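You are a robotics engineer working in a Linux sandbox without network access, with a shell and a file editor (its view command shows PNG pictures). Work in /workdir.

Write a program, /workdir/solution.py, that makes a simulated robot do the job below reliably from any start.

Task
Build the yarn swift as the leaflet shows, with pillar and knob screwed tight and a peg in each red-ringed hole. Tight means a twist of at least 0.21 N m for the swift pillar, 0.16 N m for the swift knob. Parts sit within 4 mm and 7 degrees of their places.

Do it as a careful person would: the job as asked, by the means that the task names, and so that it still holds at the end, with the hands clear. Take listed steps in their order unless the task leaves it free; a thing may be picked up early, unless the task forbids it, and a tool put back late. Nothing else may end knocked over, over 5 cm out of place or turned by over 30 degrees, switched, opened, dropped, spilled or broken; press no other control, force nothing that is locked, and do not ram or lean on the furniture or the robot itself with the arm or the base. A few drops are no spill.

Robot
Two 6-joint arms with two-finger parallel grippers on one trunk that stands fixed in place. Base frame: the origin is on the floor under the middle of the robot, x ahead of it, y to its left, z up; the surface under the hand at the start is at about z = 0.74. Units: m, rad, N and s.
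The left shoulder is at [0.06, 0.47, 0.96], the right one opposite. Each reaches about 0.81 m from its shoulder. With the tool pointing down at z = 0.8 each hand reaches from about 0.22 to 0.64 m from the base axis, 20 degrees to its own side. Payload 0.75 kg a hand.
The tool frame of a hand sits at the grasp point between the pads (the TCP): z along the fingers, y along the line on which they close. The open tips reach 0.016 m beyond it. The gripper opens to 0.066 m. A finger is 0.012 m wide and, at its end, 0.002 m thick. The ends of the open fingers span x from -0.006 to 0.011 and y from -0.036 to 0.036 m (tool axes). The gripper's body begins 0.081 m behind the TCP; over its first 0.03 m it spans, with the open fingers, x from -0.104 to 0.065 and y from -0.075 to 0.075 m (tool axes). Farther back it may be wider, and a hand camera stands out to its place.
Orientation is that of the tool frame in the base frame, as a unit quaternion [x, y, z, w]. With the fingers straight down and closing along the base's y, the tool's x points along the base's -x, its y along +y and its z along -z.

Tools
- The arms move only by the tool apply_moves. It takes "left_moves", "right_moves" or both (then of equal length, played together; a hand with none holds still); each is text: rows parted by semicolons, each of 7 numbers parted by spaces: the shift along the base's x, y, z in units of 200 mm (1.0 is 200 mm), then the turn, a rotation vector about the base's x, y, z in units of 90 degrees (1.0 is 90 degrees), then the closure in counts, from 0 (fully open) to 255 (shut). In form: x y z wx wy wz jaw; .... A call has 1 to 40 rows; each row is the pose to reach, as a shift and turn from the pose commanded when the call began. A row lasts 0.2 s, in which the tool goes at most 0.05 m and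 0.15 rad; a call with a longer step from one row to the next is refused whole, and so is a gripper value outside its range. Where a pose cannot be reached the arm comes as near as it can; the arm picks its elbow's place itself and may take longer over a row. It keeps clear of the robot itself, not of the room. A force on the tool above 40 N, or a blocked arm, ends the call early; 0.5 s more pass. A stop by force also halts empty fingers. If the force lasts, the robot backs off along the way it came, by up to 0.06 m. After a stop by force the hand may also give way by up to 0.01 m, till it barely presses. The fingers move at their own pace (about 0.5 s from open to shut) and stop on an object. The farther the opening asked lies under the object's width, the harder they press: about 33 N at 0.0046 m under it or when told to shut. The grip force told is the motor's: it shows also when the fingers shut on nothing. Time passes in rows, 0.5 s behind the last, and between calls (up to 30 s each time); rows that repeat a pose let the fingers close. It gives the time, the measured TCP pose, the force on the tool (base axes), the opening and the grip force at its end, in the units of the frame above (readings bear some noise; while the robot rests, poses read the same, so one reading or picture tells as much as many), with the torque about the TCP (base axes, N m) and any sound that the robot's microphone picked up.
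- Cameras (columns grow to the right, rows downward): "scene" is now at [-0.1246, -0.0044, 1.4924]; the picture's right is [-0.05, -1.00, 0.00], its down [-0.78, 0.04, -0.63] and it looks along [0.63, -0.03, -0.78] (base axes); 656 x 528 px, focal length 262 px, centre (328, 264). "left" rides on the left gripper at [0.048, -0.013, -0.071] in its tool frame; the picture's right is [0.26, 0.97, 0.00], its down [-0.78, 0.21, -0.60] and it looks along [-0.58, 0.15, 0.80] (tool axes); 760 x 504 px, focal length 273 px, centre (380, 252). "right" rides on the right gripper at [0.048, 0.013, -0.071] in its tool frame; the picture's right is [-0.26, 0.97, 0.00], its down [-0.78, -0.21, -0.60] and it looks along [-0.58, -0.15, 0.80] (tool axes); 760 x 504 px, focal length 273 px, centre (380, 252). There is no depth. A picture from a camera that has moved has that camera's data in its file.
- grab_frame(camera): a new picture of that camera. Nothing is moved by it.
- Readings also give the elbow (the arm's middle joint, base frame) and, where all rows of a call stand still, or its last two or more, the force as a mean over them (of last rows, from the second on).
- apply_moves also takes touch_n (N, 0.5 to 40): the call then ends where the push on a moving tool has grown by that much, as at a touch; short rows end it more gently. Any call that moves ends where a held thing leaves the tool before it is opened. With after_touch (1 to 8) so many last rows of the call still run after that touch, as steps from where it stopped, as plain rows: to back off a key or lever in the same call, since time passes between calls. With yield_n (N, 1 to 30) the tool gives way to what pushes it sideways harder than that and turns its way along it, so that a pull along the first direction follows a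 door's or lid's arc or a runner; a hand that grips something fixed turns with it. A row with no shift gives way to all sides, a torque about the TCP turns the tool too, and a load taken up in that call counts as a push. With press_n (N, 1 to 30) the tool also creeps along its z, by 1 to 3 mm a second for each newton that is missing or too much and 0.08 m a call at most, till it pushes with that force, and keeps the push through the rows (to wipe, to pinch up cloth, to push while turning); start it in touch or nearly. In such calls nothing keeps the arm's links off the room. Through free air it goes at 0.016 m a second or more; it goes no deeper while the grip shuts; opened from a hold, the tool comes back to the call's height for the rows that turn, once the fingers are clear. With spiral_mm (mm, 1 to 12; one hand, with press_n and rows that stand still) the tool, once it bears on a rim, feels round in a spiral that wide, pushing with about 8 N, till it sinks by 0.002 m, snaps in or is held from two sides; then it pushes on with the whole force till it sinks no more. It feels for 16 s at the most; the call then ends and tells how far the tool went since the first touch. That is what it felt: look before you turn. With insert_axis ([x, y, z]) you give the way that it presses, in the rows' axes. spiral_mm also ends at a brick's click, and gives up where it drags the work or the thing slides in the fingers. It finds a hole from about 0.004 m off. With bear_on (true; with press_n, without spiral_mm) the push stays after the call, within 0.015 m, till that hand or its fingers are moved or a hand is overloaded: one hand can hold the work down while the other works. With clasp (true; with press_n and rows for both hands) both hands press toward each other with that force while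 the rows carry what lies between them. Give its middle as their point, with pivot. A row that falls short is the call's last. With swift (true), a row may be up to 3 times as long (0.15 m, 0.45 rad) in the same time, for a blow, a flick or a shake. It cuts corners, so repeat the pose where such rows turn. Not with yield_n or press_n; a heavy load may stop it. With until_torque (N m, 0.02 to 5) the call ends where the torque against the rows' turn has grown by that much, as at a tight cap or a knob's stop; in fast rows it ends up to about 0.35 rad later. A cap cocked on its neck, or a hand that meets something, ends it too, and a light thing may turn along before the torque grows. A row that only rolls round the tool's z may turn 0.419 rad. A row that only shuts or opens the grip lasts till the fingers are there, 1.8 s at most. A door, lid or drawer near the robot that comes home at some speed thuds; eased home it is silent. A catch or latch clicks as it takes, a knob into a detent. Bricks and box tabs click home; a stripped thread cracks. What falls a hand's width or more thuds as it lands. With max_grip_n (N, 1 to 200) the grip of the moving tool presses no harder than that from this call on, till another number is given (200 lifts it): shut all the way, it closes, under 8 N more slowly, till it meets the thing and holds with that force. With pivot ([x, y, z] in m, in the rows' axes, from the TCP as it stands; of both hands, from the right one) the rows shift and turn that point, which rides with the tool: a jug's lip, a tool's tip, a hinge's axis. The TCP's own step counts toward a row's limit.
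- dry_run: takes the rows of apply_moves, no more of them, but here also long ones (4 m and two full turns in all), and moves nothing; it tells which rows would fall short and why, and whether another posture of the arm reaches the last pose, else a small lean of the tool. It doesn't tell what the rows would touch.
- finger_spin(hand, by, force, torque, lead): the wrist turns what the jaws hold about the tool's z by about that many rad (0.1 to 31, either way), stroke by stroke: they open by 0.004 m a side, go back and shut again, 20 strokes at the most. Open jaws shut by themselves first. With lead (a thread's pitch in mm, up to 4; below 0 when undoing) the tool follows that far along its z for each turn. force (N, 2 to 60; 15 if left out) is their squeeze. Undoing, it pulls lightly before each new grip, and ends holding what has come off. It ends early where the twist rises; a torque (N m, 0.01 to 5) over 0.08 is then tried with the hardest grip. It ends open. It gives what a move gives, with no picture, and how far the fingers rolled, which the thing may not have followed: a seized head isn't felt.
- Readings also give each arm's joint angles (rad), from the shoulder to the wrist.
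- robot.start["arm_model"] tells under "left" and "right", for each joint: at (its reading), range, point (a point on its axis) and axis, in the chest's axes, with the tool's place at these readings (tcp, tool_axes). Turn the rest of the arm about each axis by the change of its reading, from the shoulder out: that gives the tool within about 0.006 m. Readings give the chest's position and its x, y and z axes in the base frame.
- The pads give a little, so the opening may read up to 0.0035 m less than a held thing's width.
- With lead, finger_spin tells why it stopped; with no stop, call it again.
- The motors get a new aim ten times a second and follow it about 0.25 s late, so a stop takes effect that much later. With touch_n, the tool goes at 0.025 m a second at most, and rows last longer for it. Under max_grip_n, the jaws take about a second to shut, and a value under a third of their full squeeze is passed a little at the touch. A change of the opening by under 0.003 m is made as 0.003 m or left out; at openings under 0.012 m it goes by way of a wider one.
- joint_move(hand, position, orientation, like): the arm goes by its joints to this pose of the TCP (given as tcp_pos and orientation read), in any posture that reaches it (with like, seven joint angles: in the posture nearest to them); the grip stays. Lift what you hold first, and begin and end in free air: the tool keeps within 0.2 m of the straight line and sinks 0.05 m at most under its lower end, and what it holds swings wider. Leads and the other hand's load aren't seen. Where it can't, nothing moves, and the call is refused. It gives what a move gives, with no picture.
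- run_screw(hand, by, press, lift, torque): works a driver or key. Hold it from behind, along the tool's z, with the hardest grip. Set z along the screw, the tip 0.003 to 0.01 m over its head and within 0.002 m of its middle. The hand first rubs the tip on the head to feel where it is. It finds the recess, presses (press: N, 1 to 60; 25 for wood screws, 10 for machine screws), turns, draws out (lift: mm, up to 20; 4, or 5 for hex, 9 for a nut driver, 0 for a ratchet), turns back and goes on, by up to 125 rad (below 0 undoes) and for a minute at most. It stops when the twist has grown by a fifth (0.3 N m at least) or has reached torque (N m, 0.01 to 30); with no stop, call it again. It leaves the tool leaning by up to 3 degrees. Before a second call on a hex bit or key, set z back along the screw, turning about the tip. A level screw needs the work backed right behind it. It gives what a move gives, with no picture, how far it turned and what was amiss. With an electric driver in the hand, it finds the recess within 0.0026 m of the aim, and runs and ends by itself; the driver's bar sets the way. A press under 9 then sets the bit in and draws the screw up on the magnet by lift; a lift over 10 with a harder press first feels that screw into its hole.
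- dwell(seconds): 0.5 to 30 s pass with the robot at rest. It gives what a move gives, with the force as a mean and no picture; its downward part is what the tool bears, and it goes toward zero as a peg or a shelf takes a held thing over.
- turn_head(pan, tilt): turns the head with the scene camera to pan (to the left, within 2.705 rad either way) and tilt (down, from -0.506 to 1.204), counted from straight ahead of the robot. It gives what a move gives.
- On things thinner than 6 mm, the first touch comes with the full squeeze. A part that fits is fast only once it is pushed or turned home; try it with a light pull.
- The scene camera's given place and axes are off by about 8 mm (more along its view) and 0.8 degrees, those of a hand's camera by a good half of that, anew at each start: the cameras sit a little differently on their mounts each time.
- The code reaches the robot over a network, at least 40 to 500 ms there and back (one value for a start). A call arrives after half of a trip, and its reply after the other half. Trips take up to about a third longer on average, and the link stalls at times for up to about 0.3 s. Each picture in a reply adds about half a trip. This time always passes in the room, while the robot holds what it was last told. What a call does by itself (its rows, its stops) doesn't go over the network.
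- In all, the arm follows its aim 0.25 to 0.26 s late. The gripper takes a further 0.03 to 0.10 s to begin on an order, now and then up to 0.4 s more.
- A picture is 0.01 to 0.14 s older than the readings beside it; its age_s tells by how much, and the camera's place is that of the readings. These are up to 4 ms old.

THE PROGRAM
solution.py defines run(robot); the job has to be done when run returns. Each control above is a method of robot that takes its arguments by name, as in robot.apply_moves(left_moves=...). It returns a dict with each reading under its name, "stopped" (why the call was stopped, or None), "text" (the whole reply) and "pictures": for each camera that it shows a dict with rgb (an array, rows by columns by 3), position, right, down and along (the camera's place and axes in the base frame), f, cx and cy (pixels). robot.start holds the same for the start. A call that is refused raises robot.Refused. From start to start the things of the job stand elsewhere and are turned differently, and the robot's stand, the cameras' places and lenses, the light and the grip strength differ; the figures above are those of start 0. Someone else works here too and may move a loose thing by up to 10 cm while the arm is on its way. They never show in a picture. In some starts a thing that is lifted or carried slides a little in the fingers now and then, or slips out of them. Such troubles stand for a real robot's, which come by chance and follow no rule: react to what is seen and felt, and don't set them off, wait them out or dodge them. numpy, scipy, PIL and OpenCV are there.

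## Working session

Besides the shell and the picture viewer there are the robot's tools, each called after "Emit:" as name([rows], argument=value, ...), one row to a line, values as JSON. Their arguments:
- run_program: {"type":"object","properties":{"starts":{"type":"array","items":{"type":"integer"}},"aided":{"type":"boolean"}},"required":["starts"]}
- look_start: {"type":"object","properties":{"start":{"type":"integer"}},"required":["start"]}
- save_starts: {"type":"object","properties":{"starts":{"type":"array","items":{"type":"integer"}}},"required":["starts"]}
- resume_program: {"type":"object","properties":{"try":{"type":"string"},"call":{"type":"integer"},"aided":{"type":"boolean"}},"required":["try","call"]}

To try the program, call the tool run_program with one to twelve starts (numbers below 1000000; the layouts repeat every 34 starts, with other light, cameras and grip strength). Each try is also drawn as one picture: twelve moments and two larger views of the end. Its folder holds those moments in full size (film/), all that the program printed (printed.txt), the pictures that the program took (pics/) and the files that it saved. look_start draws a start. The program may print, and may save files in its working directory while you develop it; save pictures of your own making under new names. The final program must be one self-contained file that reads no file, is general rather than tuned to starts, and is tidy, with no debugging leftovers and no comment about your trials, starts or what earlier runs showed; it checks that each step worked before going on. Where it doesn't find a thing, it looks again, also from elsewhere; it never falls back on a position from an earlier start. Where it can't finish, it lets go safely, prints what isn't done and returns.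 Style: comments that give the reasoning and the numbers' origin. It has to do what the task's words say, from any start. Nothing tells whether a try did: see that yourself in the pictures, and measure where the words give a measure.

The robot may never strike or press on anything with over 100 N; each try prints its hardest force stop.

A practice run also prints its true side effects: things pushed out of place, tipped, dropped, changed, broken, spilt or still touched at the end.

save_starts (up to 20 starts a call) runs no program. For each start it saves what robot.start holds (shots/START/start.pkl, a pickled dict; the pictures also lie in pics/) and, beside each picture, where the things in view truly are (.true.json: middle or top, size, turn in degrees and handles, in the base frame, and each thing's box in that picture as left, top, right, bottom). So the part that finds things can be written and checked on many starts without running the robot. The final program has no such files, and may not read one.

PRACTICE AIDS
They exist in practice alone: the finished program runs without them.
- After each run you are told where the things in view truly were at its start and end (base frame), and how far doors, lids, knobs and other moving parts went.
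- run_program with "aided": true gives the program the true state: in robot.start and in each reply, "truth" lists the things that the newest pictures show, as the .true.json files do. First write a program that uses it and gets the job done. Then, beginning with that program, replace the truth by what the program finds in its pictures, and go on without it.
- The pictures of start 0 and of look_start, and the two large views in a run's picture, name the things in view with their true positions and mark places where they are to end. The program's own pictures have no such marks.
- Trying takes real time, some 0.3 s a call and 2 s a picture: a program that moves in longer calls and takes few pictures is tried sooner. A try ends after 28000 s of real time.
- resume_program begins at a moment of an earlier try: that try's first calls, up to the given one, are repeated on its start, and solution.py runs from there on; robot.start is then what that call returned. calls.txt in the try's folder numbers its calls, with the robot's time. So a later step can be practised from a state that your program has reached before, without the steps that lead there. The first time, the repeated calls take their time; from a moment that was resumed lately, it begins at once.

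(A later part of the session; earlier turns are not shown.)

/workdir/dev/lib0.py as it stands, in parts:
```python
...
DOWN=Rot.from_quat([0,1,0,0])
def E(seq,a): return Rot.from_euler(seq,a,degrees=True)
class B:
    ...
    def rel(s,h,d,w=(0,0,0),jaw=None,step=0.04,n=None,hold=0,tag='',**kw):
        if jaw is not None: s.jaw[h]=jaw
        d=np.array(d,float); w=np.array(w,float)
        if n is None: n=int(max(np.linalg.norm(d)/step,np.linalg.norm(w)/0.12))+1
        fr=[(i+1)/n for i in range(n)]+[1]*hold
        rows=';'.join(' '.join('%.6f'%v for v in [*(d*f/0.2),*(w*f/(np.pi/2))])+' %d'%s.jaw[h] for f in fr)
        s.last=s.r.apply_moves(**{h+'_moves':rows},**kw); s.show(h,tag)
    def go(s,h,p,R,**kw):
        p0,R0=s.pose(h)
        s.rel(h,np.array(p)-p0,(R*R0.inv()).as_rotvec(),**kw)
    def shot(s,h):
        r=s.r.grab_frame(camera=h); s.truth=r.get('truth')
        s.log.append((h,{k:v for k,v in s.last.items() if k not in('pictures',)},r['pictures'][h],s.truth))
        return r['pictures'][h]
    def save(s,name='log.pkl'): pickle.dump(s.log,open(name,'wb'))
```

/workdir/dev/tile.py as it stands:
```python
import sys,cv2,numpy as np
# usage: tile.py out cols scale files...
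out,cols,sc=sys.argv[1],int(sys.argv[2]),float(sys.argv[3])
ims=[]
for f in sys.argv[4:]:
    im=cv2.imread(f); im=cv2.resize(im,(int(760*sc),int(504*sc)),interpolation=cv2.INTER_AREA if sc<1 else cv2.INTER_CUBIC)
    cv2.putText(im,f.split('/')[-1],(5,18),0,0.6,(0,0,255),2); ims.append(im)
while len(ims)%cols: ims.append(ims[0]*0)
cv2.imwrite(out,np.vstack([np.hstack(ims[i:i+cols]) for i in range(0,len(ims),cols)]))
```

View /workdir/dev/m0.png

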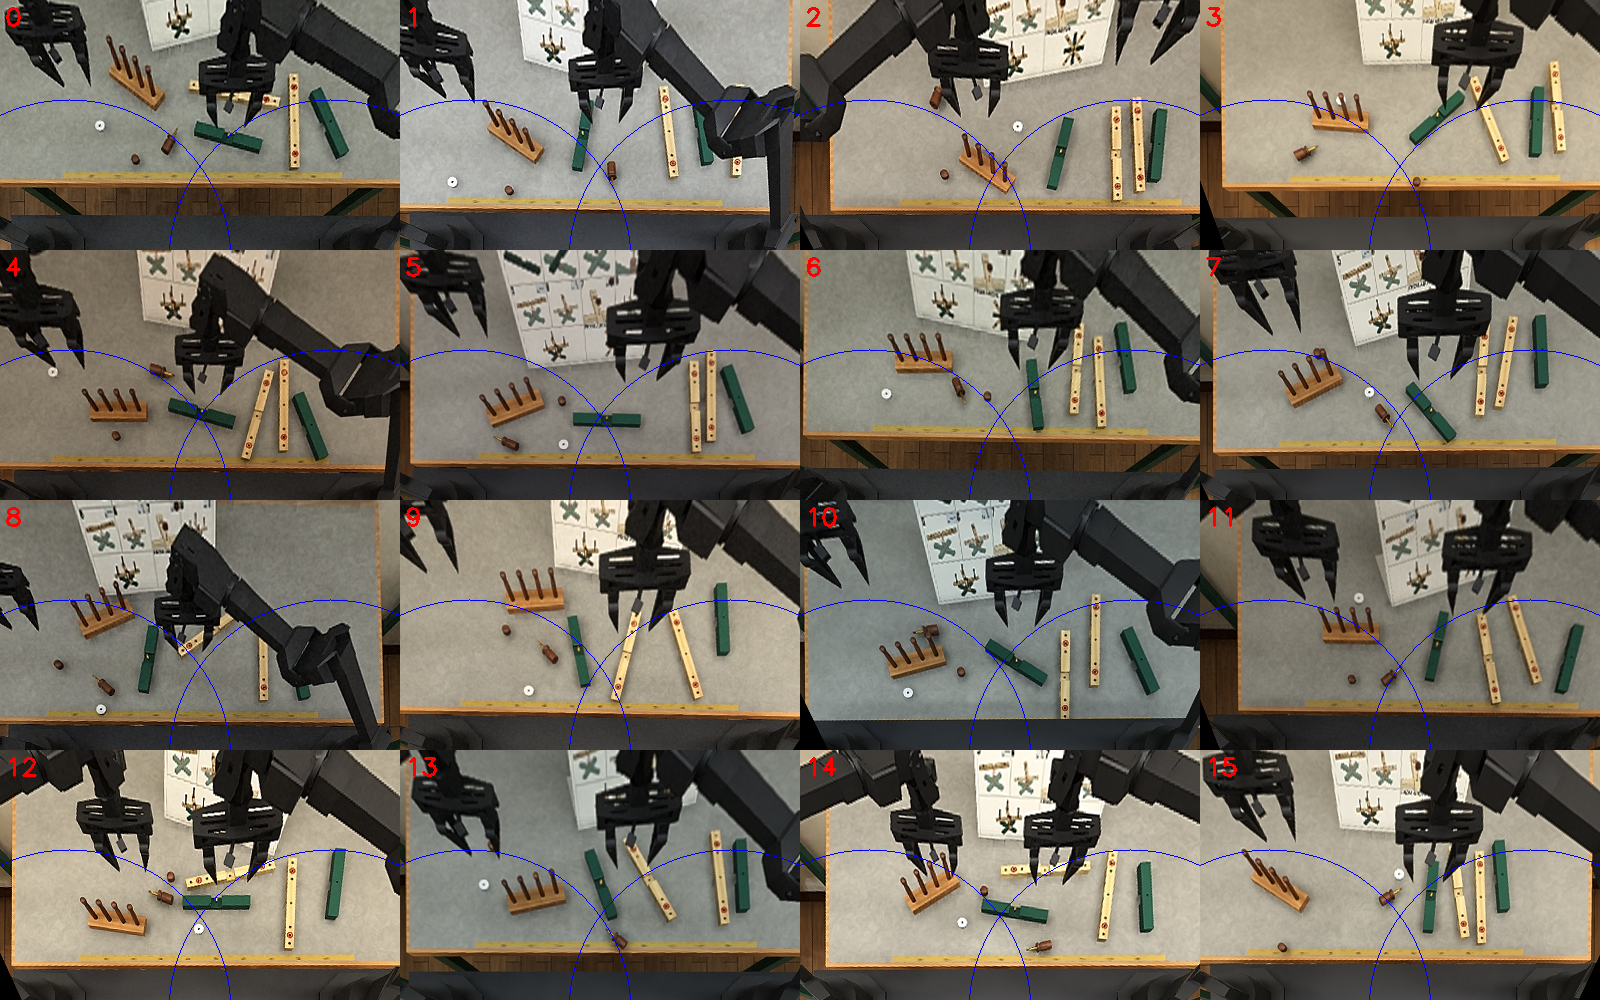

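View /workdir/dev/m1.png

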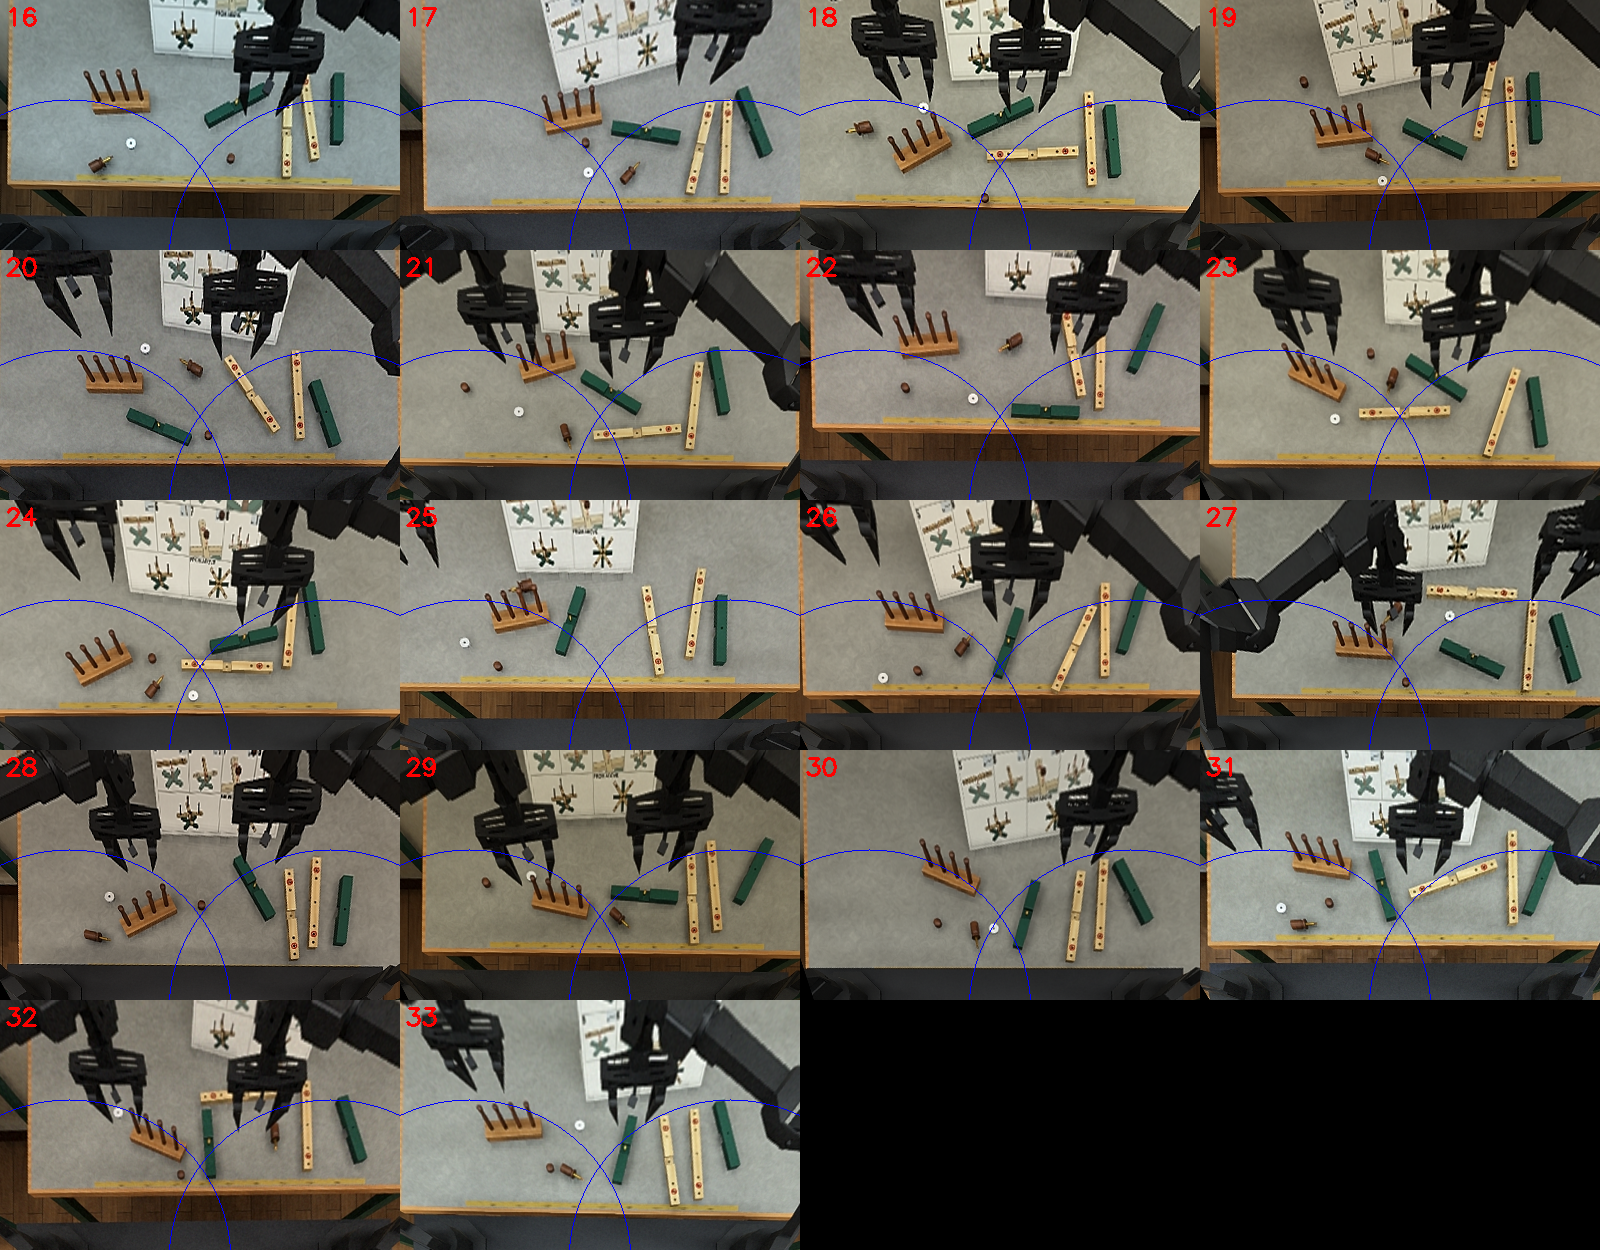

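```bash
cd /workdir; cat > solution.py <<'E'
import sys; sys.path.insert(0,'/workdir/dev')
from lib0 import *
def run(robot):
    b=B(robot)
    b.go('right',[0.40,-0.06,0.86],E('z',0)*DOWN)
    b.rel('right',[0,0,0],tag='still')
    for ax in range(3):
        for sg in (1,-1):
            for i in range(5):
                d=np.zeros(3); d[ax]=0.002*sg
                b.rel('right',d,tag='s%d%+d'%(ax,sg))
    b.rel('right',[0,0,0],tag='still',hold=10)
    for i in range(3): b.rel('right',[0,0,0],[0,0.01,0],tag='ry')
    for i in range(3): b.rel('right',[0,0,0],[0,-0.01,0],tag='ry')
    for i in range(3): b.rel('right',[0,0,0],[0,0,0.01],tag='rz')
    for i in range(3): b.rel('right',[0,0,0],[0,0,-0.01],tag='rz')
    for p,yaw,pit in (([0.40,-0.02,0.80],0,0),([0.41,-0.02,0.84],0,0),([0.39,0.0,0.82],45,0),([0.39,0.0,0.82],90,0),([0.39,-0.02,0.82],135,0),([0.39,-0.02,0.82],-45,0),([0.39,-0.04,0.82],-90,0),([0.45,-0.02,0.82],30,-25),
        ([0.45,-0.33,0.84],0,0),([0.45,-0.33,0.81],90,0),([0.36,-0.35,0.81],90,0),([0.56,-0.35,0.81],90,0),([0.46,-0.46,0.81],100,0),([0.46,-0.40,0.81],-80,0),([0.46,-0.40,0.90],0,0),([0.33,-0.40,0.82],0,0)):
        b.go('right',p,E('z',yaw)*E('y',pit)*DOWN); b.shot('right')
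    for p,yaw,pit in (([0.47,0.15,0.90],0,0),([0.47,0.15,0.79],0,0),([0.46,0.15,0.79],0,-30),([0.32,0.14,0.78],0,0),([0.31,0.14,0.78],0,-30),([0.32,0.33,0.90],0,0),([0.32,0.33,0.80],-23,0),([0.30,0.33,0.80],-113,0),([0.31,0.35,0.80],67,0),([0.31,0.35,0.81],67,-25),([0.42,0.30,0.90],0,0),([0.44,0.29,0.875],20,0),([0.42,0.29,0.875],20,-25)):
        b.go('left',p,E('z',yaw)*E('y',pit)*DOWN); b.shot('left')
    b.save()
E
```

```text
(no output)
```

Emit:
run_program(starts=[5], aided=true)

```text
start 5: the program ran to its end; ended at 122 s after 103 calls; force stops 0; side effects: none; picture: runs/006_start5/film.png
truly, at the start (base frame, m): studded swift foot middle [0.387, -0.013, 0.757], turned 89.0 degrees; cross foot middle [0.462, -0.479, 0.751], turned 20.0 degrees; bearing ring middle [0.302, 0.141, 0.744], turned 3.0 degrees; swift arm middle [0.434, -0.327, 0.749], turned 2.0 degrees; swift arm middle [0.472, -0.384, 0.749], turned 0.0 degrees; yarn peg middle [0.4, 0.383, 0.793], turned -68.0 degrees; yarn peg middle [0.419, 0.336, 0.793], turned -68.0 degrees; yarn peg middle [0.437, 0.29, 0.793], turned -68.0 degrees; yarn peg middle [0.456, 0.243, 0.793], turned -68.0 degrees; swift pillar middle [0.306, 0.346, 0.756], turned -113.0 degrees; swift knob middle [0.454, 0.146, 0.752], turned -117.0 degrees; peg block middle [0.428, 0.313, 0.75], turned -68.0 degrees; leaflet middle [0.692, 0.068, 0.873], turned -84.0 degrees
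truly, at the end (base frame, m): studded swift foot middle [0.387, -0.013, 0.757], turned 89.0 degrees; cross foot middle [0.462, -0.479, 0.751], turned 20.0 degrees; bearing ring middle [0.302, 0.141, 0.744], turned 3.0 degrees; swift arm middle [0.434, -0.327, 0.749], turned 2.0 degrees; swift arm middle [0.472, -0.384, 0.749], turned 0.0 degrees; yarn peg middle [0.4, 0.383, 0.793], turned -68.0 degrees; yarn peg middle [0.419, 0.336, 0.793], turned -68.0 degrees; yarn peg middle [0.437, 0.29, 0.793], turned -68.0 degrees; yarn peg middle [0.456, 0.243, 0.793], turned -68.0 degrees; swift pillar middle [0.306, 0.346, 0.756], turned -113.0 degrees; swift knob middle [0.454, 0.146, 0.752], turned -117.0 degrees; peg block middle [0.428, 0.313, 0.75], turned -68.0 degrees; leaflet middle [0.692, 0.068, 0.873], turned -84.0 degrees
 t=85.5 [ 0.4582 -0.3997  0.89  ] [ 0.5  2.6 -1. ] F [-0.5, -0.1, -3.3] T [-0.05, -0.03, -0.04] w 0.066 0.0 q [0.166, 0.305, 0.0, 1.745, 0.019, 1.134, 0.175] None {}
 right t=87.4 [ 0.3364 -0.3982  0.8325] [ 0.6 -1.5  0.6] F [4.7, 0.4, -1.7] T [0.01, -0.01, 0.0] w 0.066 0.1 q [0.253, 0.066, 0.0, 2.342, 0.003, 0.705, 0.241] None {}
 left t=89.7 [0.4654 0.1551 0.8975] [ 0.3 -0.1 -0.1] F [-4.0, 3.4, 0.2] T [0.01, 0.12, -0.05] w 0.066 0.1 q [0.663, 0.62, 0.0, 1.196, -0.005, 1.33, 0.661] None {}
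 left t=91.4 [0.4737 0.1481 0.7948] [-0.1 -0.7  0. ] F [0.6, -1.6, 0.9] T [0.03, 0.01, 0.01] w 0.066 0.1 q [0.663, 0.787, 0.0, 1.251, -0.005, 1.093, 0.667] None {}
 left t=93.7 [0.4587 0.1533 0.7781] [  0.7 -28.9   0. ] F [2.4, -2.4, -1.9] T [-0.07, 0.04, -0.05] w 0.066 0.1 q [0.812, 0.641, 0.0, 1.714, -0.742, 0.56, 1.405] None {}
 left t=95.9 [0.3229 0.1385 0.7842] [-0.1 -1.1  0.3] F [3.4, -3.4, -2.9] T [-0.02, -0.08, 0.0] w 0.066 0.1 q [0.906, 0.525, 0.0, 1.801, -0.017, 0.803, 0.923] None {}
 left t=98.1 [0.3101 0.1381 0.7847] [ -0.3 -29.5  -0.2] F [0.7, -1.9, -1.5] T [-0.06, 0.07, -0.02] w 0.066 0.1 q [1.141, 0.466, 0.0, 2.051, -0.922, 0.593, 1.909] None {}
 left t=100.4 [0.3143 0.3302 0.8983] [-0.1  0.3  0. ] F [-0.3, 0.2, -2.2] T [0.0, -0.02, 0.0] w 0.066 0.0 q [0.499, -0.063, 0.0, 2.217, 0.005, 0.991, 0.494] None {}
 left t=102.4 [0.3244 0.3255 0.8087] [ -0.8  -0.8 -23. ] F [0.6, -0.8, 0.8] T [0.02, 0.02, 0.04] w 0.066 0.2 q [0.492, 0.18, 0.0, 2.297, 0.017, 0.649, 0.079] None {}
 left t=106.3 [0.3002 0.3332 0.7961] [  -1.2    0.8 -112. ] F [2.4, -0.8, -1.2] T [0.03, 0.05, 0.05] w 0.066 0.1 q [0.51, 0.18, 0.0, 2.368, 0.017, 0.611, -1.459] None {}
 left t=112.8 [0.3052 0.3498 0.7993] [ 1.9  1.3 65.2] F [-2.1, 0.3, -0.8] T [0.01, -0.03, -0.1] w 0.066 0.2 q [0.454, 0.173, 0.0, 2.363, 0.005, 0.648, 1.588] None {}
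 left t=114.7 [0.3118 0.3513 0.8119] [ 14.2 -22.1  66.4] F [-2.3, 1.3, 1.1] T [-0.04, 0.03, -0.01] w 0.066 0.1 q [0.73, 0.216, 0.0, 2.321, -0.567, 0.833, 2.34] None {}
 left t=118.0 [0.4183 0.2979 0.8967] [-0.7  0.8  0.3] F [-4.5, 1.4, -0.3] T [0.01, -0.05, 0.04] w 0.066 0.1 q [0.44, 0.255, 0.0, 1.798, 0.019, 1.098, 0.435] None {}
 left t=119.7 [0.439  0.2927 0.8747] [ 0.5  0.2 19.3] F [-3.4, 2.0, 1.0] T [-0.03, 0.06, -0.06] w 0.066 0.0 q [0.44, 0.349, 0.0, 1.733, -0.003, 1.068, 0.778] None {}
 left t=121.6 [0.4246 0.289  0.8719] [  4.5 -24.3  20.2] F [3.8, -2.8, -2.0] T [0.02, 0.05, 0.01] w 0.066 0.1 q [0.634, 0.213, 0.0, 2.032, -0.548, 0.733, 1.374] None {}
```

```bash
cd /workdir; head -46 runs/006_start5/printed.txt | cut -c1-190 | sed 's/ right//; s/w 0.066 0.. //; s/None {}//'; P=runs/006_start5/pics; python3 dev/tile.py dev/t.png 3 0.7 $(ls $P/*_right.png | tail -16 | head -15)
```

```text
 t=2.1 [ 0.3937 -0.0648  0.8588] [-0.3  0.5  0. ] F [-4.6, -4.9, -0.3] T [-0.06, -0.02, -0.06] q [0.881, 0.709, 0.0, 1.169, 0.002, 1.272, 0.88] 
still t=3.0 [ 0.3943 -0.0643  0.8584] [-0.2  0.3  0. ] F [-4.2, -4.9, 0.7] T [-0.07, 0.0, -0.03] q [0.881, 0.71, 0.0, 1.168, 0.003, 1.271, 0.88] 
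s0+1 t=4.0 [ 0.3956 -0.0625  0.8583] [0.  0.2 0.1] F [-4.2, -6.2, -0.1] T [0.05, -0.06, -0.06] q [0.881, 0.717, 0.0, 1.155, 0.003, 1.272, 0.878] 
s0+1 t=5.0 [ 0.3973 -0.0628  0.8586] [0.  0.2 0. ] F [-4.9, -6.3, -0.2] T [0.03, -0.07, -0.05] q [0.878, 0.721, 0.0, 1.148, 0.003, 1.276, 0.876] 
s0+1 t=5.9 [ 0.399  -0.0627  0.8592] [0.  0.2 0. ] F [-5.4, -5.5, 0.1] T [0.01, -0.06, -0.08] q [0.876, 0.723, 0.0, 1.14, 0.003, 1.283, 0.873] 
s0+1 t=6.9 [ 0.401  -0.0628  0.859 ] [-0.1  0.3  0. ] F [-6.0, -5.2, 0.0] T [-0.01, -0.06, -0.06] q [0.873, 0.73, 0.0, 1.129, 0.003, 1.286, 0.871] 
s0+1 t=7.8 [ 0.4038 -0.0634  0.8583] [-0.1  0.3  0. ] F [-5.7, -5.0, -0.3] T [-0.02, -0.03, -0.04] q [0.867, 0.735, 0.0, 1.121, 0.003, 1.29, 0.866] 
s0-1 t=8.8 [ 0.404  -0.0633  0.8584] [0.  0.3 0. ] F [-2.7, -2.2, 1.1] T [-0.08, -0.01, -0.01] q [0.867, 0.735, 0.0, 1.121, 0.003, 1.29, 0.866] 
s0-1 t=9.7 [ 0.4046 -0.0628  0.8584] [0.1 0.1 0. ] F [1.4, 1.3, 1.0] T [-0.03, 0.02, -0.01] q [0.867, 0.735, 0.0, 1.121, 0.003, 1.286, 0.866] 
s0-1 t=10.6 [ 0.4039 -0.0635  0.8565] [0.1 0.2 0. ] F [3.0, 2.7, 0.8] T [-0.02, 0.0, 0.06] q [0.867, 0.735, 0.0, 1.126, 0.003, 1.281, 0.866] 
s0-1 t=11.6 [ 0.4028 -0.0648  0.8547] [-0.1  0.3 -0.1] F [3.8, 4.2, 1.1] T [-0.03, 0.04, 0.05] q [0.867, 0.735, 0.0, 1.134, 0.003, 1.278, 0.867] 
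s0-1 t=12.5 [ 0.4001 -0.0648  0.8521] [-0.5  0.5  0. ] F [5.6, 4.5, -1.2] T [-0.05, 0.03, 0.06] q [0.871, 0.735, 0.0, 1.143, 0.003, 1.274, 0.869] 
s1+1 t=13.5 [ 0.3994 -0.0645  0.8523] [-0.5  0.5  0. ] F [0.2, 0.0, -0.7] T [0.04, -0.07, 0.09] q [0.873, 0.735, 0.0, 1.145, 0.003, 1.274, 0.871] 
s1+1 t=14.5 [ 0.3984 -0.0637  0.8537] [-0.5  0.6  0. ] F [-3.0, -4.7, -1.0] T [0.06, -0.07, 0.1] q [0.874, 0.735, 0.0, 1.138, 0.003, 1.281, 0.874] 
s1+1 t=15.4 [ 0.398  -0.0611  0.8557] [-0.3  0.5  0. ] F [-3.6, -4.7, -0.1] T [0.02, -0.06, 0.1] q [0.88, 0.735, 0.0, 1.131, 0.003, 1.285, 0.876] 
s1+1 t=16.4 [ 0.3991 -0.0594  0.8585] [-0.1  0.3  0. ] F [-4.8, -6.3, -0.4] T [-0.03, -0.01, 0.05] q [0.88, 0.735, 0.0, 1.122, 0.003, 1.29, 0.878] 
s1+1 t=17.4 [ 0.3985 -0.057   0.8581] [0.  0.3 0. ] F [-5.8, -7.2, 0.3] T [0.03, -0.07, 0.07] q [0.883, 0.742, 0.0, 1.11, 0.003, 1.293, 0.88] 
s1-1 t=18.3 [ 0.3988 -0.0566  0.8581] [0.1 0.2 0. ] F [-0.1, 1.3, 0.5] T [-0.06, 0.01, 0.09] q [0.883, 0.742, 0.0, 1.11, 0.003, 1.292, 0.881] 
s1-1 t=19.2 [ 0.3987 -0.0565  0.8575] [0.2 0.1 0. ] F [2.7, 3.5, 0.6] T [-0.06, 0.01, 0.01] q [0.883, 0.742, 0.0, 1.114, 0.003, 1.288, 0.881] 
s1-1 t=20.2 [ 0.3975 -0.0583  0.8545] [-0.1  0.3  0. ] F [2.9, 4.3, 1.0] T [-0.03, 0.03, 0.01] q [0.883, 0.742, 0.0, 1.124, 0.003, 1.283, 0.881] 
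s1-1 t=21.1 [ 0.3965 -0.0593  0.8523] [-0.3  0.5  0. ] F [4.0, 5.5, 0.0] T [-0.07, 0.02, -0.04] q [0.883, 0.74, 0.0, 1.133, 0.003, 1.279, 0.881] 
s1-1 t=22.1 [ 0.395  -0.0614  0.8489] [-0.6  0.7  0. ] F [5.1, 7.2, -1.2] T [-0.08, 0.03, -0.02] q [0.883, 0.74, 0.0, 1.145, 0.003, 1.274, 0.88] 
s2+1 t=23.0 [ 0.3948 -0.0613  0.8502] [-0.5  0.7  0. ] F [4.1, 6.4, -2.1] T [0.07, -0.05, -0.04] q [0.883, 0.737, 0.0, 1.145, 0.003, 1.274, 0.88] 
s2+1 t=24.0 [ 0.3945 -0.0621  0.8507] [-0.7  0.8  0. ] F [2.9, 4.9, -1.0] T [0.05, -0.04, -0.04] q [0.883, 0.737, 0.0, 1.147, 0.003, 1.278, 0.88] 
s2+1 t=24.9 [ 0.394  -0.063   0.8527] [-0.8  0.9  0. ] F [1.9, 3.0, -1.3] T [0.04, -0.04, -0.07] q [0.883, 0.733, 0.0, 1.147, 0.003, 1.285, 0.88] 
s2+1 t=25.9 [ 0.3933 -0.0639  0.8529] [-1.1  1.1  0. ] F [1.6, 1.9, -2.1] T [0.03, -0.06, -0.08] q [0.883, 0.733, 0.0, 1.145, 0.003, 1.292, 0.88] 
s2+1 t=26.9 [ 0.3927 -0.0645  0.8542] [-1.1  1.3  0. ] F [0.1, 0.4, -2.5] T [0.04, -0.08, -0.07] q [0.881, 0.731, 0.0, 1.145, 0.003, 1.297, 0.88] 
s2-1 t=27.8 [ 0.3931 -0.0641  0.8546] [-1.1  1.3  0. ] F [1.2, 2.2, -1.3] T [-0.05, -0.01, -0.03] q [0.881, 0.73, 0.0, 1.145, 0.003, 1.295, 0.88] 
s2-1 t=28.9 [ 0.3939 -0.0635  0.8546] [-0.8  0.9  0. ] F [1.4, 1.4, -1.4] T [-0.06, 0.05, -0.01] q [0.881, 0.73, 0.0, 1.145, 0.003, 1.29, 0.88] 
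s2-1 t=29.8 [ 0.3948 -0.0624  0.8548] [-0.6  0.7  0. ] F [2.2, 3.1, -0.1] T [-0.07, 0.04, -0.05] q [0.881, 0.73, 0.0, 1.145, 0.003, 1.285, 0.88] 
s2-1 t=30.8 [ 0.3953 -0.0618  0.855 ] [-0.3  0.5  0. ] F [3.2, 3.8, -0.3] T [-0.02, 0.04, -0.05] q [0.881, 0.73, 0.0, 1.145, 0.003, 1.279, 0.88] 
s2-1 t=31.7 [ 0.3963 -0.0609  0.8551] [-0.1  0.3  0. ] F [3.9, 5.2, 0.4] T [-0.05, 0.02, -0.08] q [0.881, 0.728, 0.0, 1.145, 0.003, 1.274, 0.88] 
still t=34.7 [ 0.3963 -0.0613  0.8549] [-0.1  0.5  0. ] F [2.1, 4.6, 0.5] T [-0.07, 0.03, -0.05] q [0.881, 0.728, 0.0, 1.147, 0.003, 1.272, 0.88] 
ry t=35.6 [ 0.3948 -0.0607  0.8548] [0.1 0.8 0.1] F [0.1, 2.0, -0.3] T [0.02, -0.07, -0.02] q [0.881, 0.728, 0.0, 1.147, 0.012, 1.276, 0.876] 
ry t=36.6 [ 0.3934 -0.0627  0.8549] [-0.3  1.4  0.1] F [-3.7, -3.0, -0.5] T [0.01, -0.06, -0.06] q [0.88, 0.728, 0.0, 1.147, 0.014, 1.288, 0.873] 
ry t=37.5 [ 0.3944 -0.0625  0.8584] [-0.2  1.7  0.1] F [-3.5, -5.6, 0.1] T [-0.01, -0.07, -0.08] q [0.876, 0.728, 0.0, 1.134, 0.021, 1.302, 0.867] 
ry t=38.5 [ 0.3951 -0.0615  0.8583] [0.1 1.5 0.1] F [-0.3, -0.4, -0.3] T [-0.06, 0.01, -0.04] q [0.876, 0.728, 0.0, 1.133, 0.023, 1.295, 0.867] 
ry t=39.4 [ 0.397  -0.0619  0.8582] [0.  0.9 0.3] F [2.6, 2.5, 0.7] T [0.0, 0.08, 0.02] q [0.876, 0.728, 0.0, 1.134, 0.014, 1.29, 0.867] 
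ry t=40.4 [ 0.3969 -0.0628  0.8536] [0.1 0.6 0.1] F [4.9, 5.4, -1.1] T [-0.03, 0.05, 0.01] q [0.876, 0.728, 0.0, 1.152, 0.01, 1.269, 0.871] 
rz t=41.3 [ 0.3983 -0.0638  0.8535] [-0.2  0.3  0.2] F [2.8, 3.2, 0.7] T [0.04, 0.02, -0.03] q [0.876, 0.728, 0.0, 1.152, 0.002, 1.269, 0.871] 
rz t=42.2 [ 0.3981 -0.0637  0.8535] [-0.2  0.3  0.8] F [2.7, 2.5, -0.3] T [-0.05, 0.01, -0.06] q [0.876, 0.728, 0.0, 1.152, 0.003, 1.269, 0.859] 
rz t=43.2 [ 0.3979 -0.0636  0.8535] [-0.1  0.3  1. ] F [2.1, 3.0, 0.8] T [-0.06, 0.03, -0.02] q [0.876, 0.728, 0.0, 1.152, 0.003, 1.269, 0.857] 
rz t=44.1 [ 0.3975 -0.0635  0.8535] [-0.1  0.5  1.1] F [2.3, 2.8, -0.9] T [-0.03, -0.03, -0.01] q [0.876, 0.728, 0.0, 1.154, 0.007, 1.269, 0.853] 
rz t=45.1 [ 0.3972 -0.0635  0.8536] [-0.1  0.5  1.1] F [1.1, 1.5, -1.0] T [0.02, -0.03, 0.07] q [0.876, 0.728, 0.0, 1.154, 0.007, 1.269, 0.855] 
rz t=46.1 [ 0.397  -0.0636  0.8537] [-0.1  0.6  0.3] F [0.9, 0.8, -0.3] T [0.02, -0.04, 0.08] q [0.876, 0.728, 0.0, 1.154, 0.009, 1.271, 0.866] 
 t=47.3 [ 0.3972 -0.0229  0.8049] [-0.1 -0.2 -0.1] F [-4.4, -6.8, 0.9] T [0.08, 0.02, 0.01] q [0.925, 0.915, 0.0, 0.963, -0.003, 1.264, 0.929] 
```

View /workdir/dev/t.png

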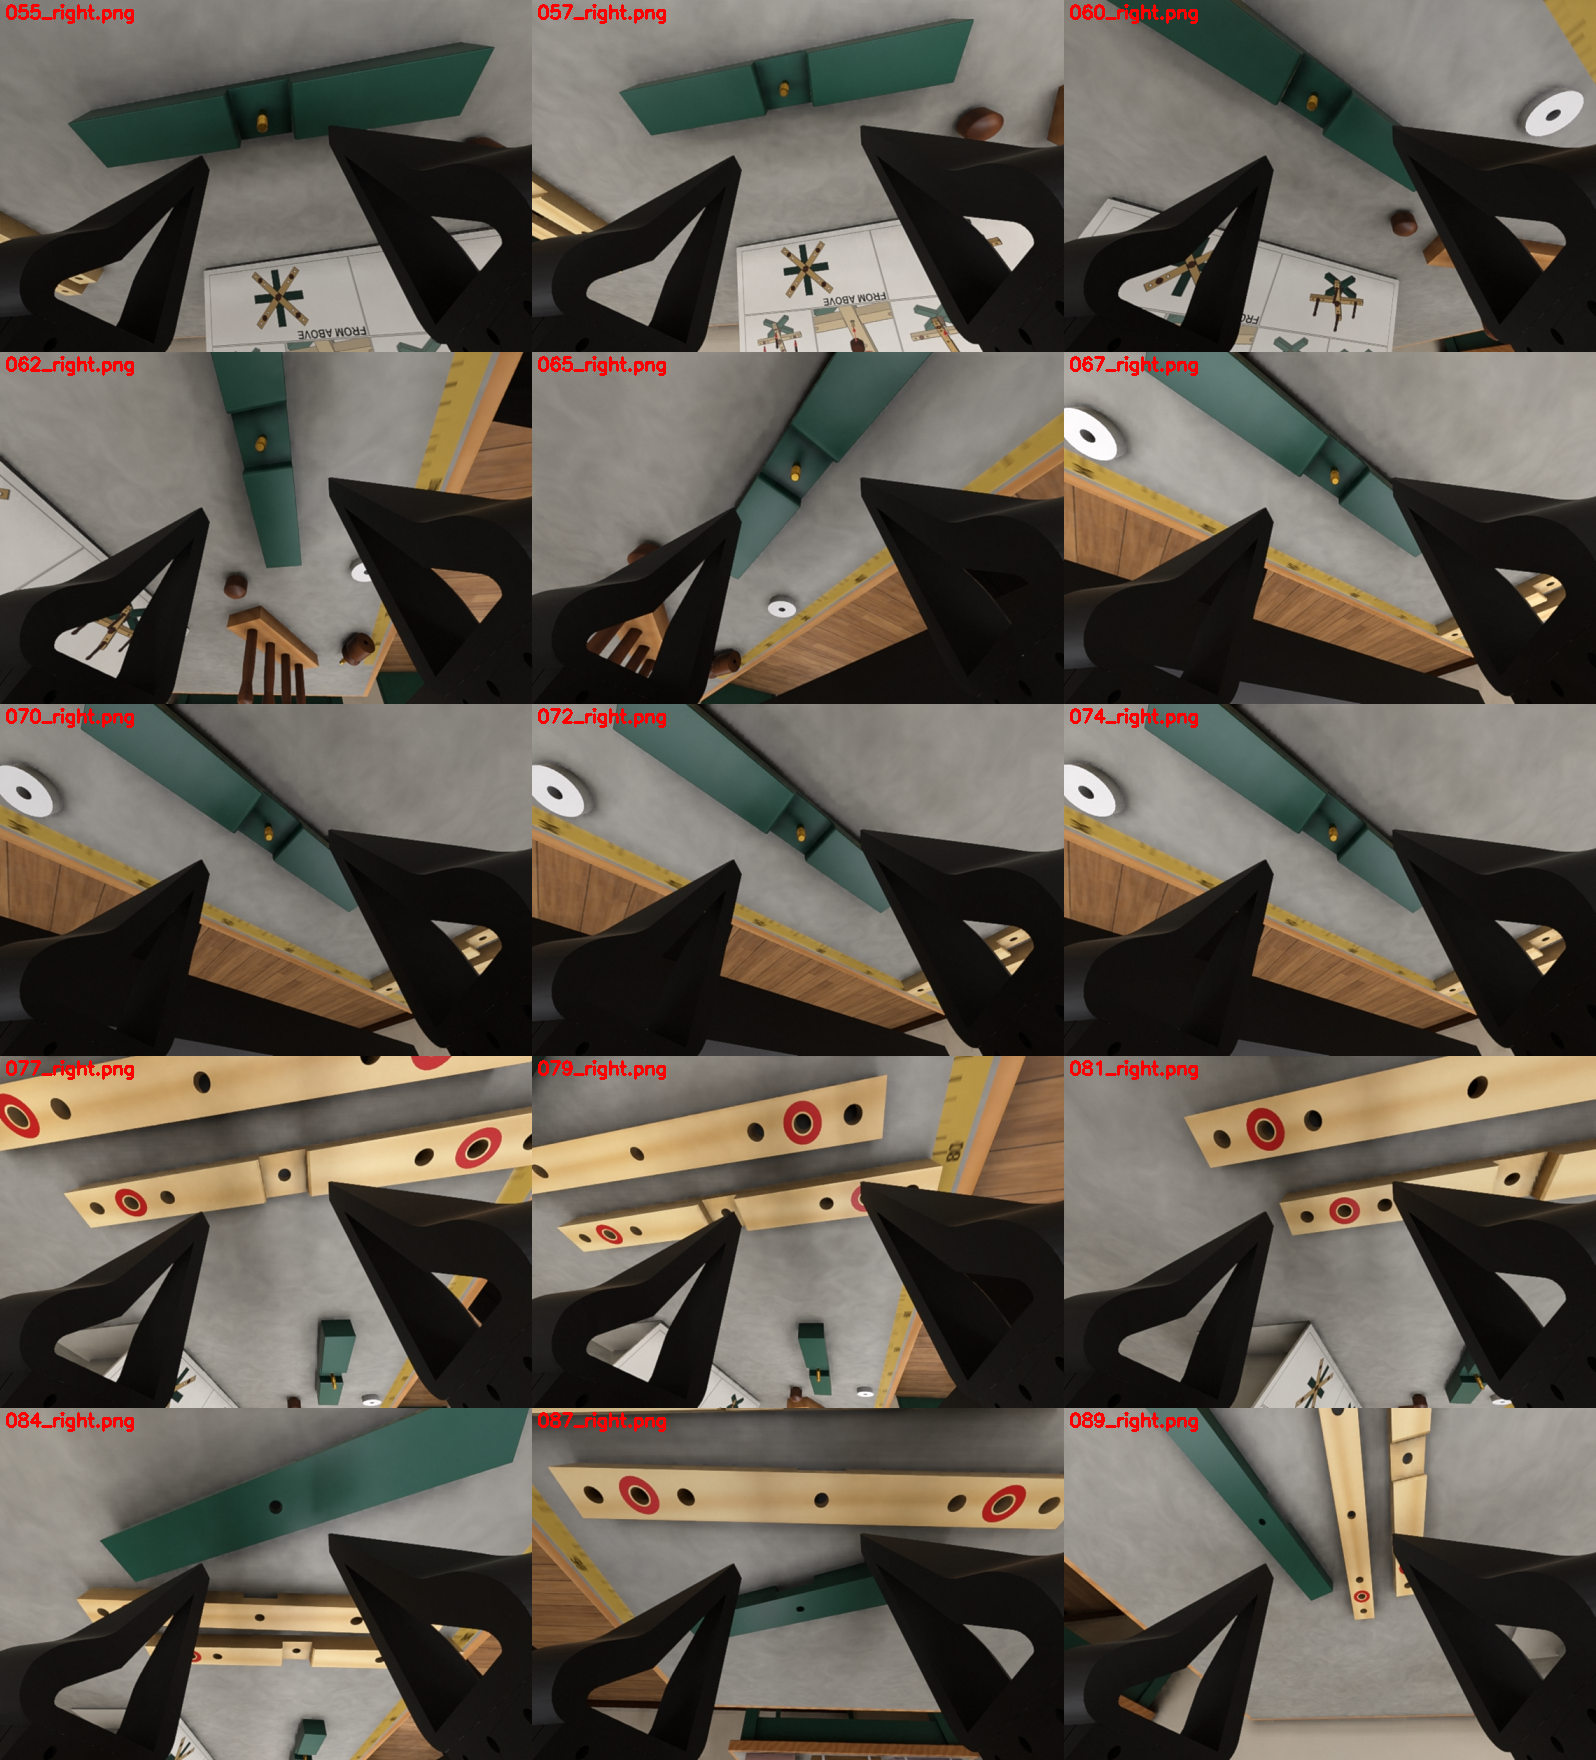

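```bash
cd /workdir; P=runs/006_start5/pics; python3 - <<'E'
import cv2,glob,numpy as np
fs=sorted(glob.glob('/workdir/runs/006_start5/pics/*_left.png'))[1:]
print(fs)
ims=[]
for f in fs[1:]:
    im=cv2.imread(f)[0:330,220:560]
    im=cv2.resize(im,None,fx=1.2,fy=1.2,interpolation=cv2.INTER_CUBIC); cv2.putText(im,f.split('/')[-1],(5,18),0,0.6,(0,0,255),2); ims.append(im)
cv2.imwrite('dev/t.png',np.vstack([np.hstack(ims[i:i+4]) for i in (0,4,8)]))
E
```

```text
['/workdir/runs/006_start5/pics/094_left.png', '/workdir/runs/006_start5/pics/096_left.png', '/workdir/runs/006_start5/pics/099_left.png', '/workdir/runs/006_start5/pics/101_left.png', '/workdir/runs/006_start5/pics/103_left.png', '/workdir/runs/006_start5/pics/106_left.png', '/workdir/runs/006_start5/pics/108_left.png', '/workdir/runs/006_start5/pics/111_left.png', '/workdir/runs/006_start5/pics/114_left.png', '/workdir/runs/006_start5/pics/116_left.png', '/workdir/runs/006_start5/pics/118_left.png', '/workdir/runs/006_start5/pics/121_left.png', '/workdir/runs/006_start5/pics/123_left.png']
```

View /workdir/dev/t.png

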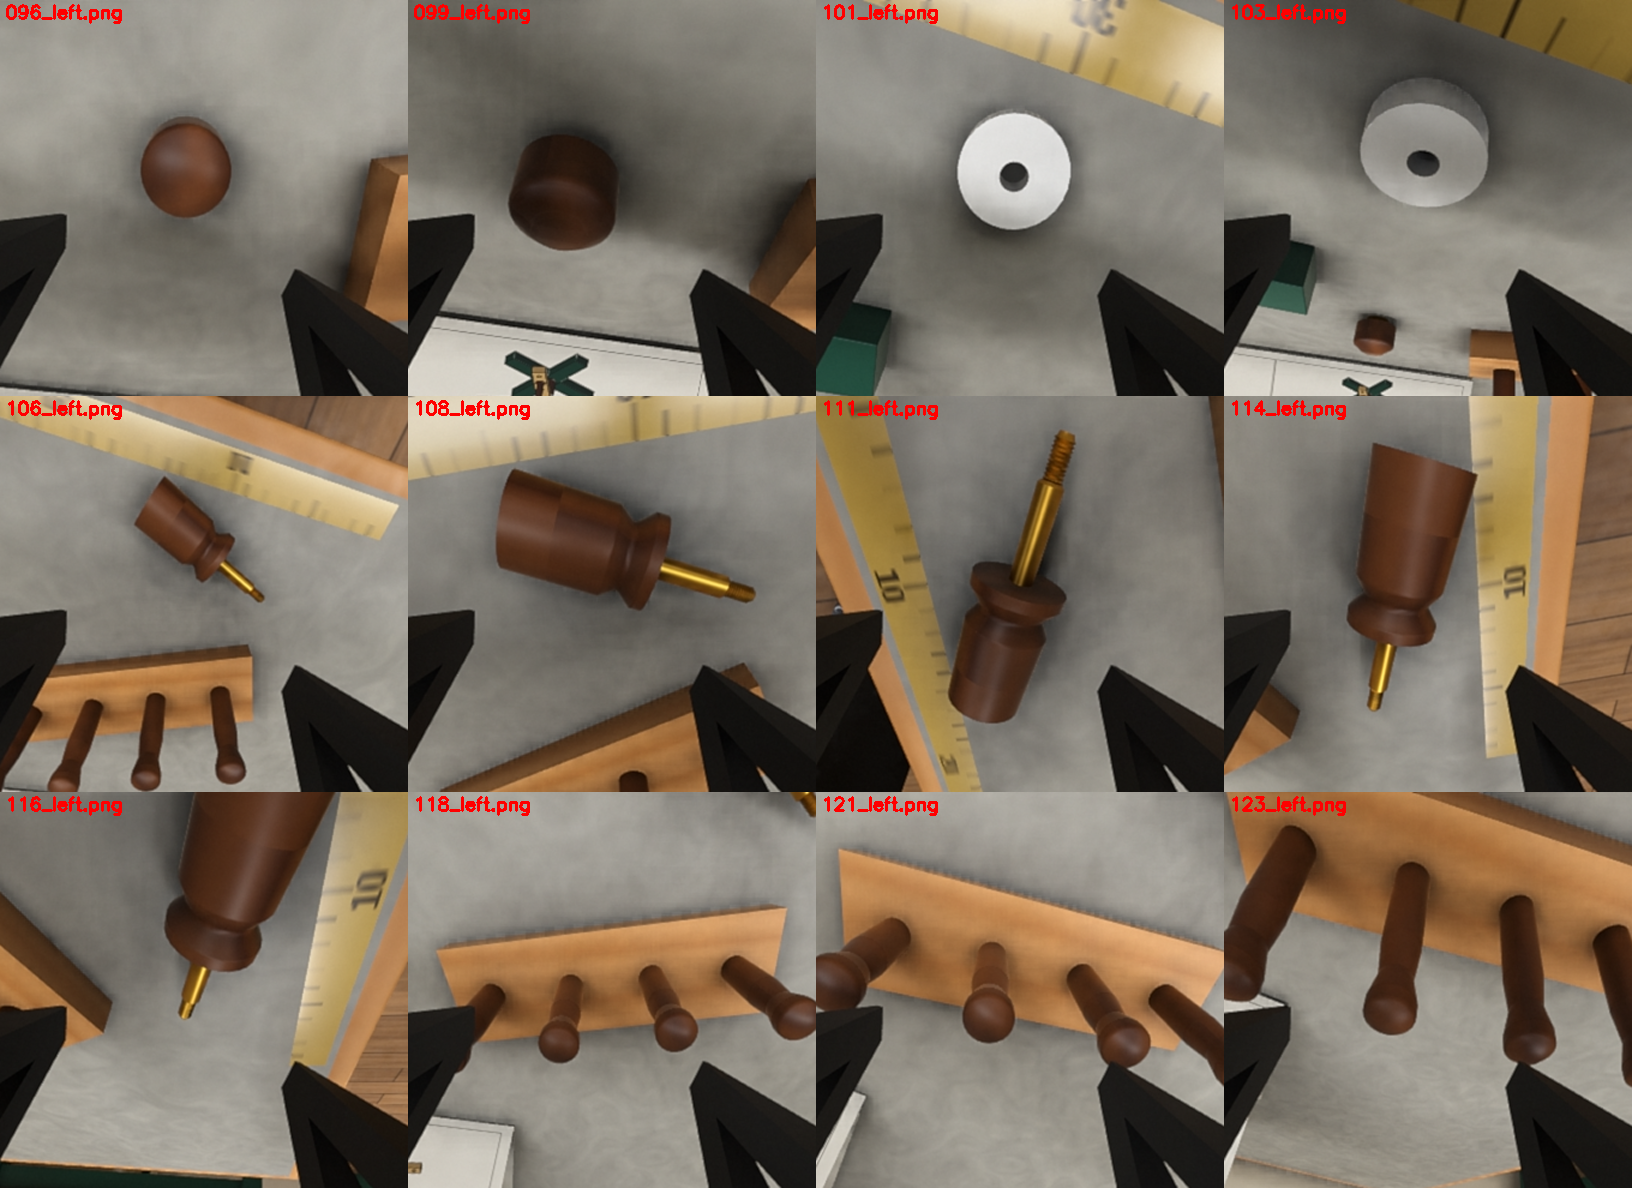

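```bash
cd /workdir; cat > dev/colors.py <<'E'
import pickle,cv2,numpy as np,json,os
import matplotlib
E
python3 -c "import matplotlib" ; python3 -c "import numba"; python3 - <<'E'
import cv2,numpy as np,pickle
L=pickle.load(open('/workdir/runs/006_start5/log.pkl','rb'))
print(len(L)); print(L[0][3][0])
def crop(i,x0,y0,w,h,s):
    return cv2.resize(L[i][2]['rgb'][y0:y0+h,x0:x0+w,::-1],None,fx=s,fy=s,interpolation=cv2.INTER_NEAREST)
cv2.imwrite('/workdir/dev/t.png',np.vstack([np.hstack([crop(0,310,100,130,110,6),crop(9,330,110,130,110,6)]),np.hstack([crop(22,330,50,130,110,6),crop(23,350,20,130,110,6)])]))
E
```

```text
29
{'name': 'studded swift foot', 'centre': [0.387, -0.013, 0.757], 'size': [0.24, 0.036, 0.034], 'yaw': 89.0, 'tilt': 0, 'foot_top_z': [0.74, 0.774]}Traceback (most recent call last):
  File "<string>", line 1, in <module>
    import matplotlib
ModuleNotFoundError: No module named 'matplotlib'
Traceback (most recent call last):
  File "<string>", line 1, in <module>
    import numba
ModuleNotFoundError: No module named 'numba'
```

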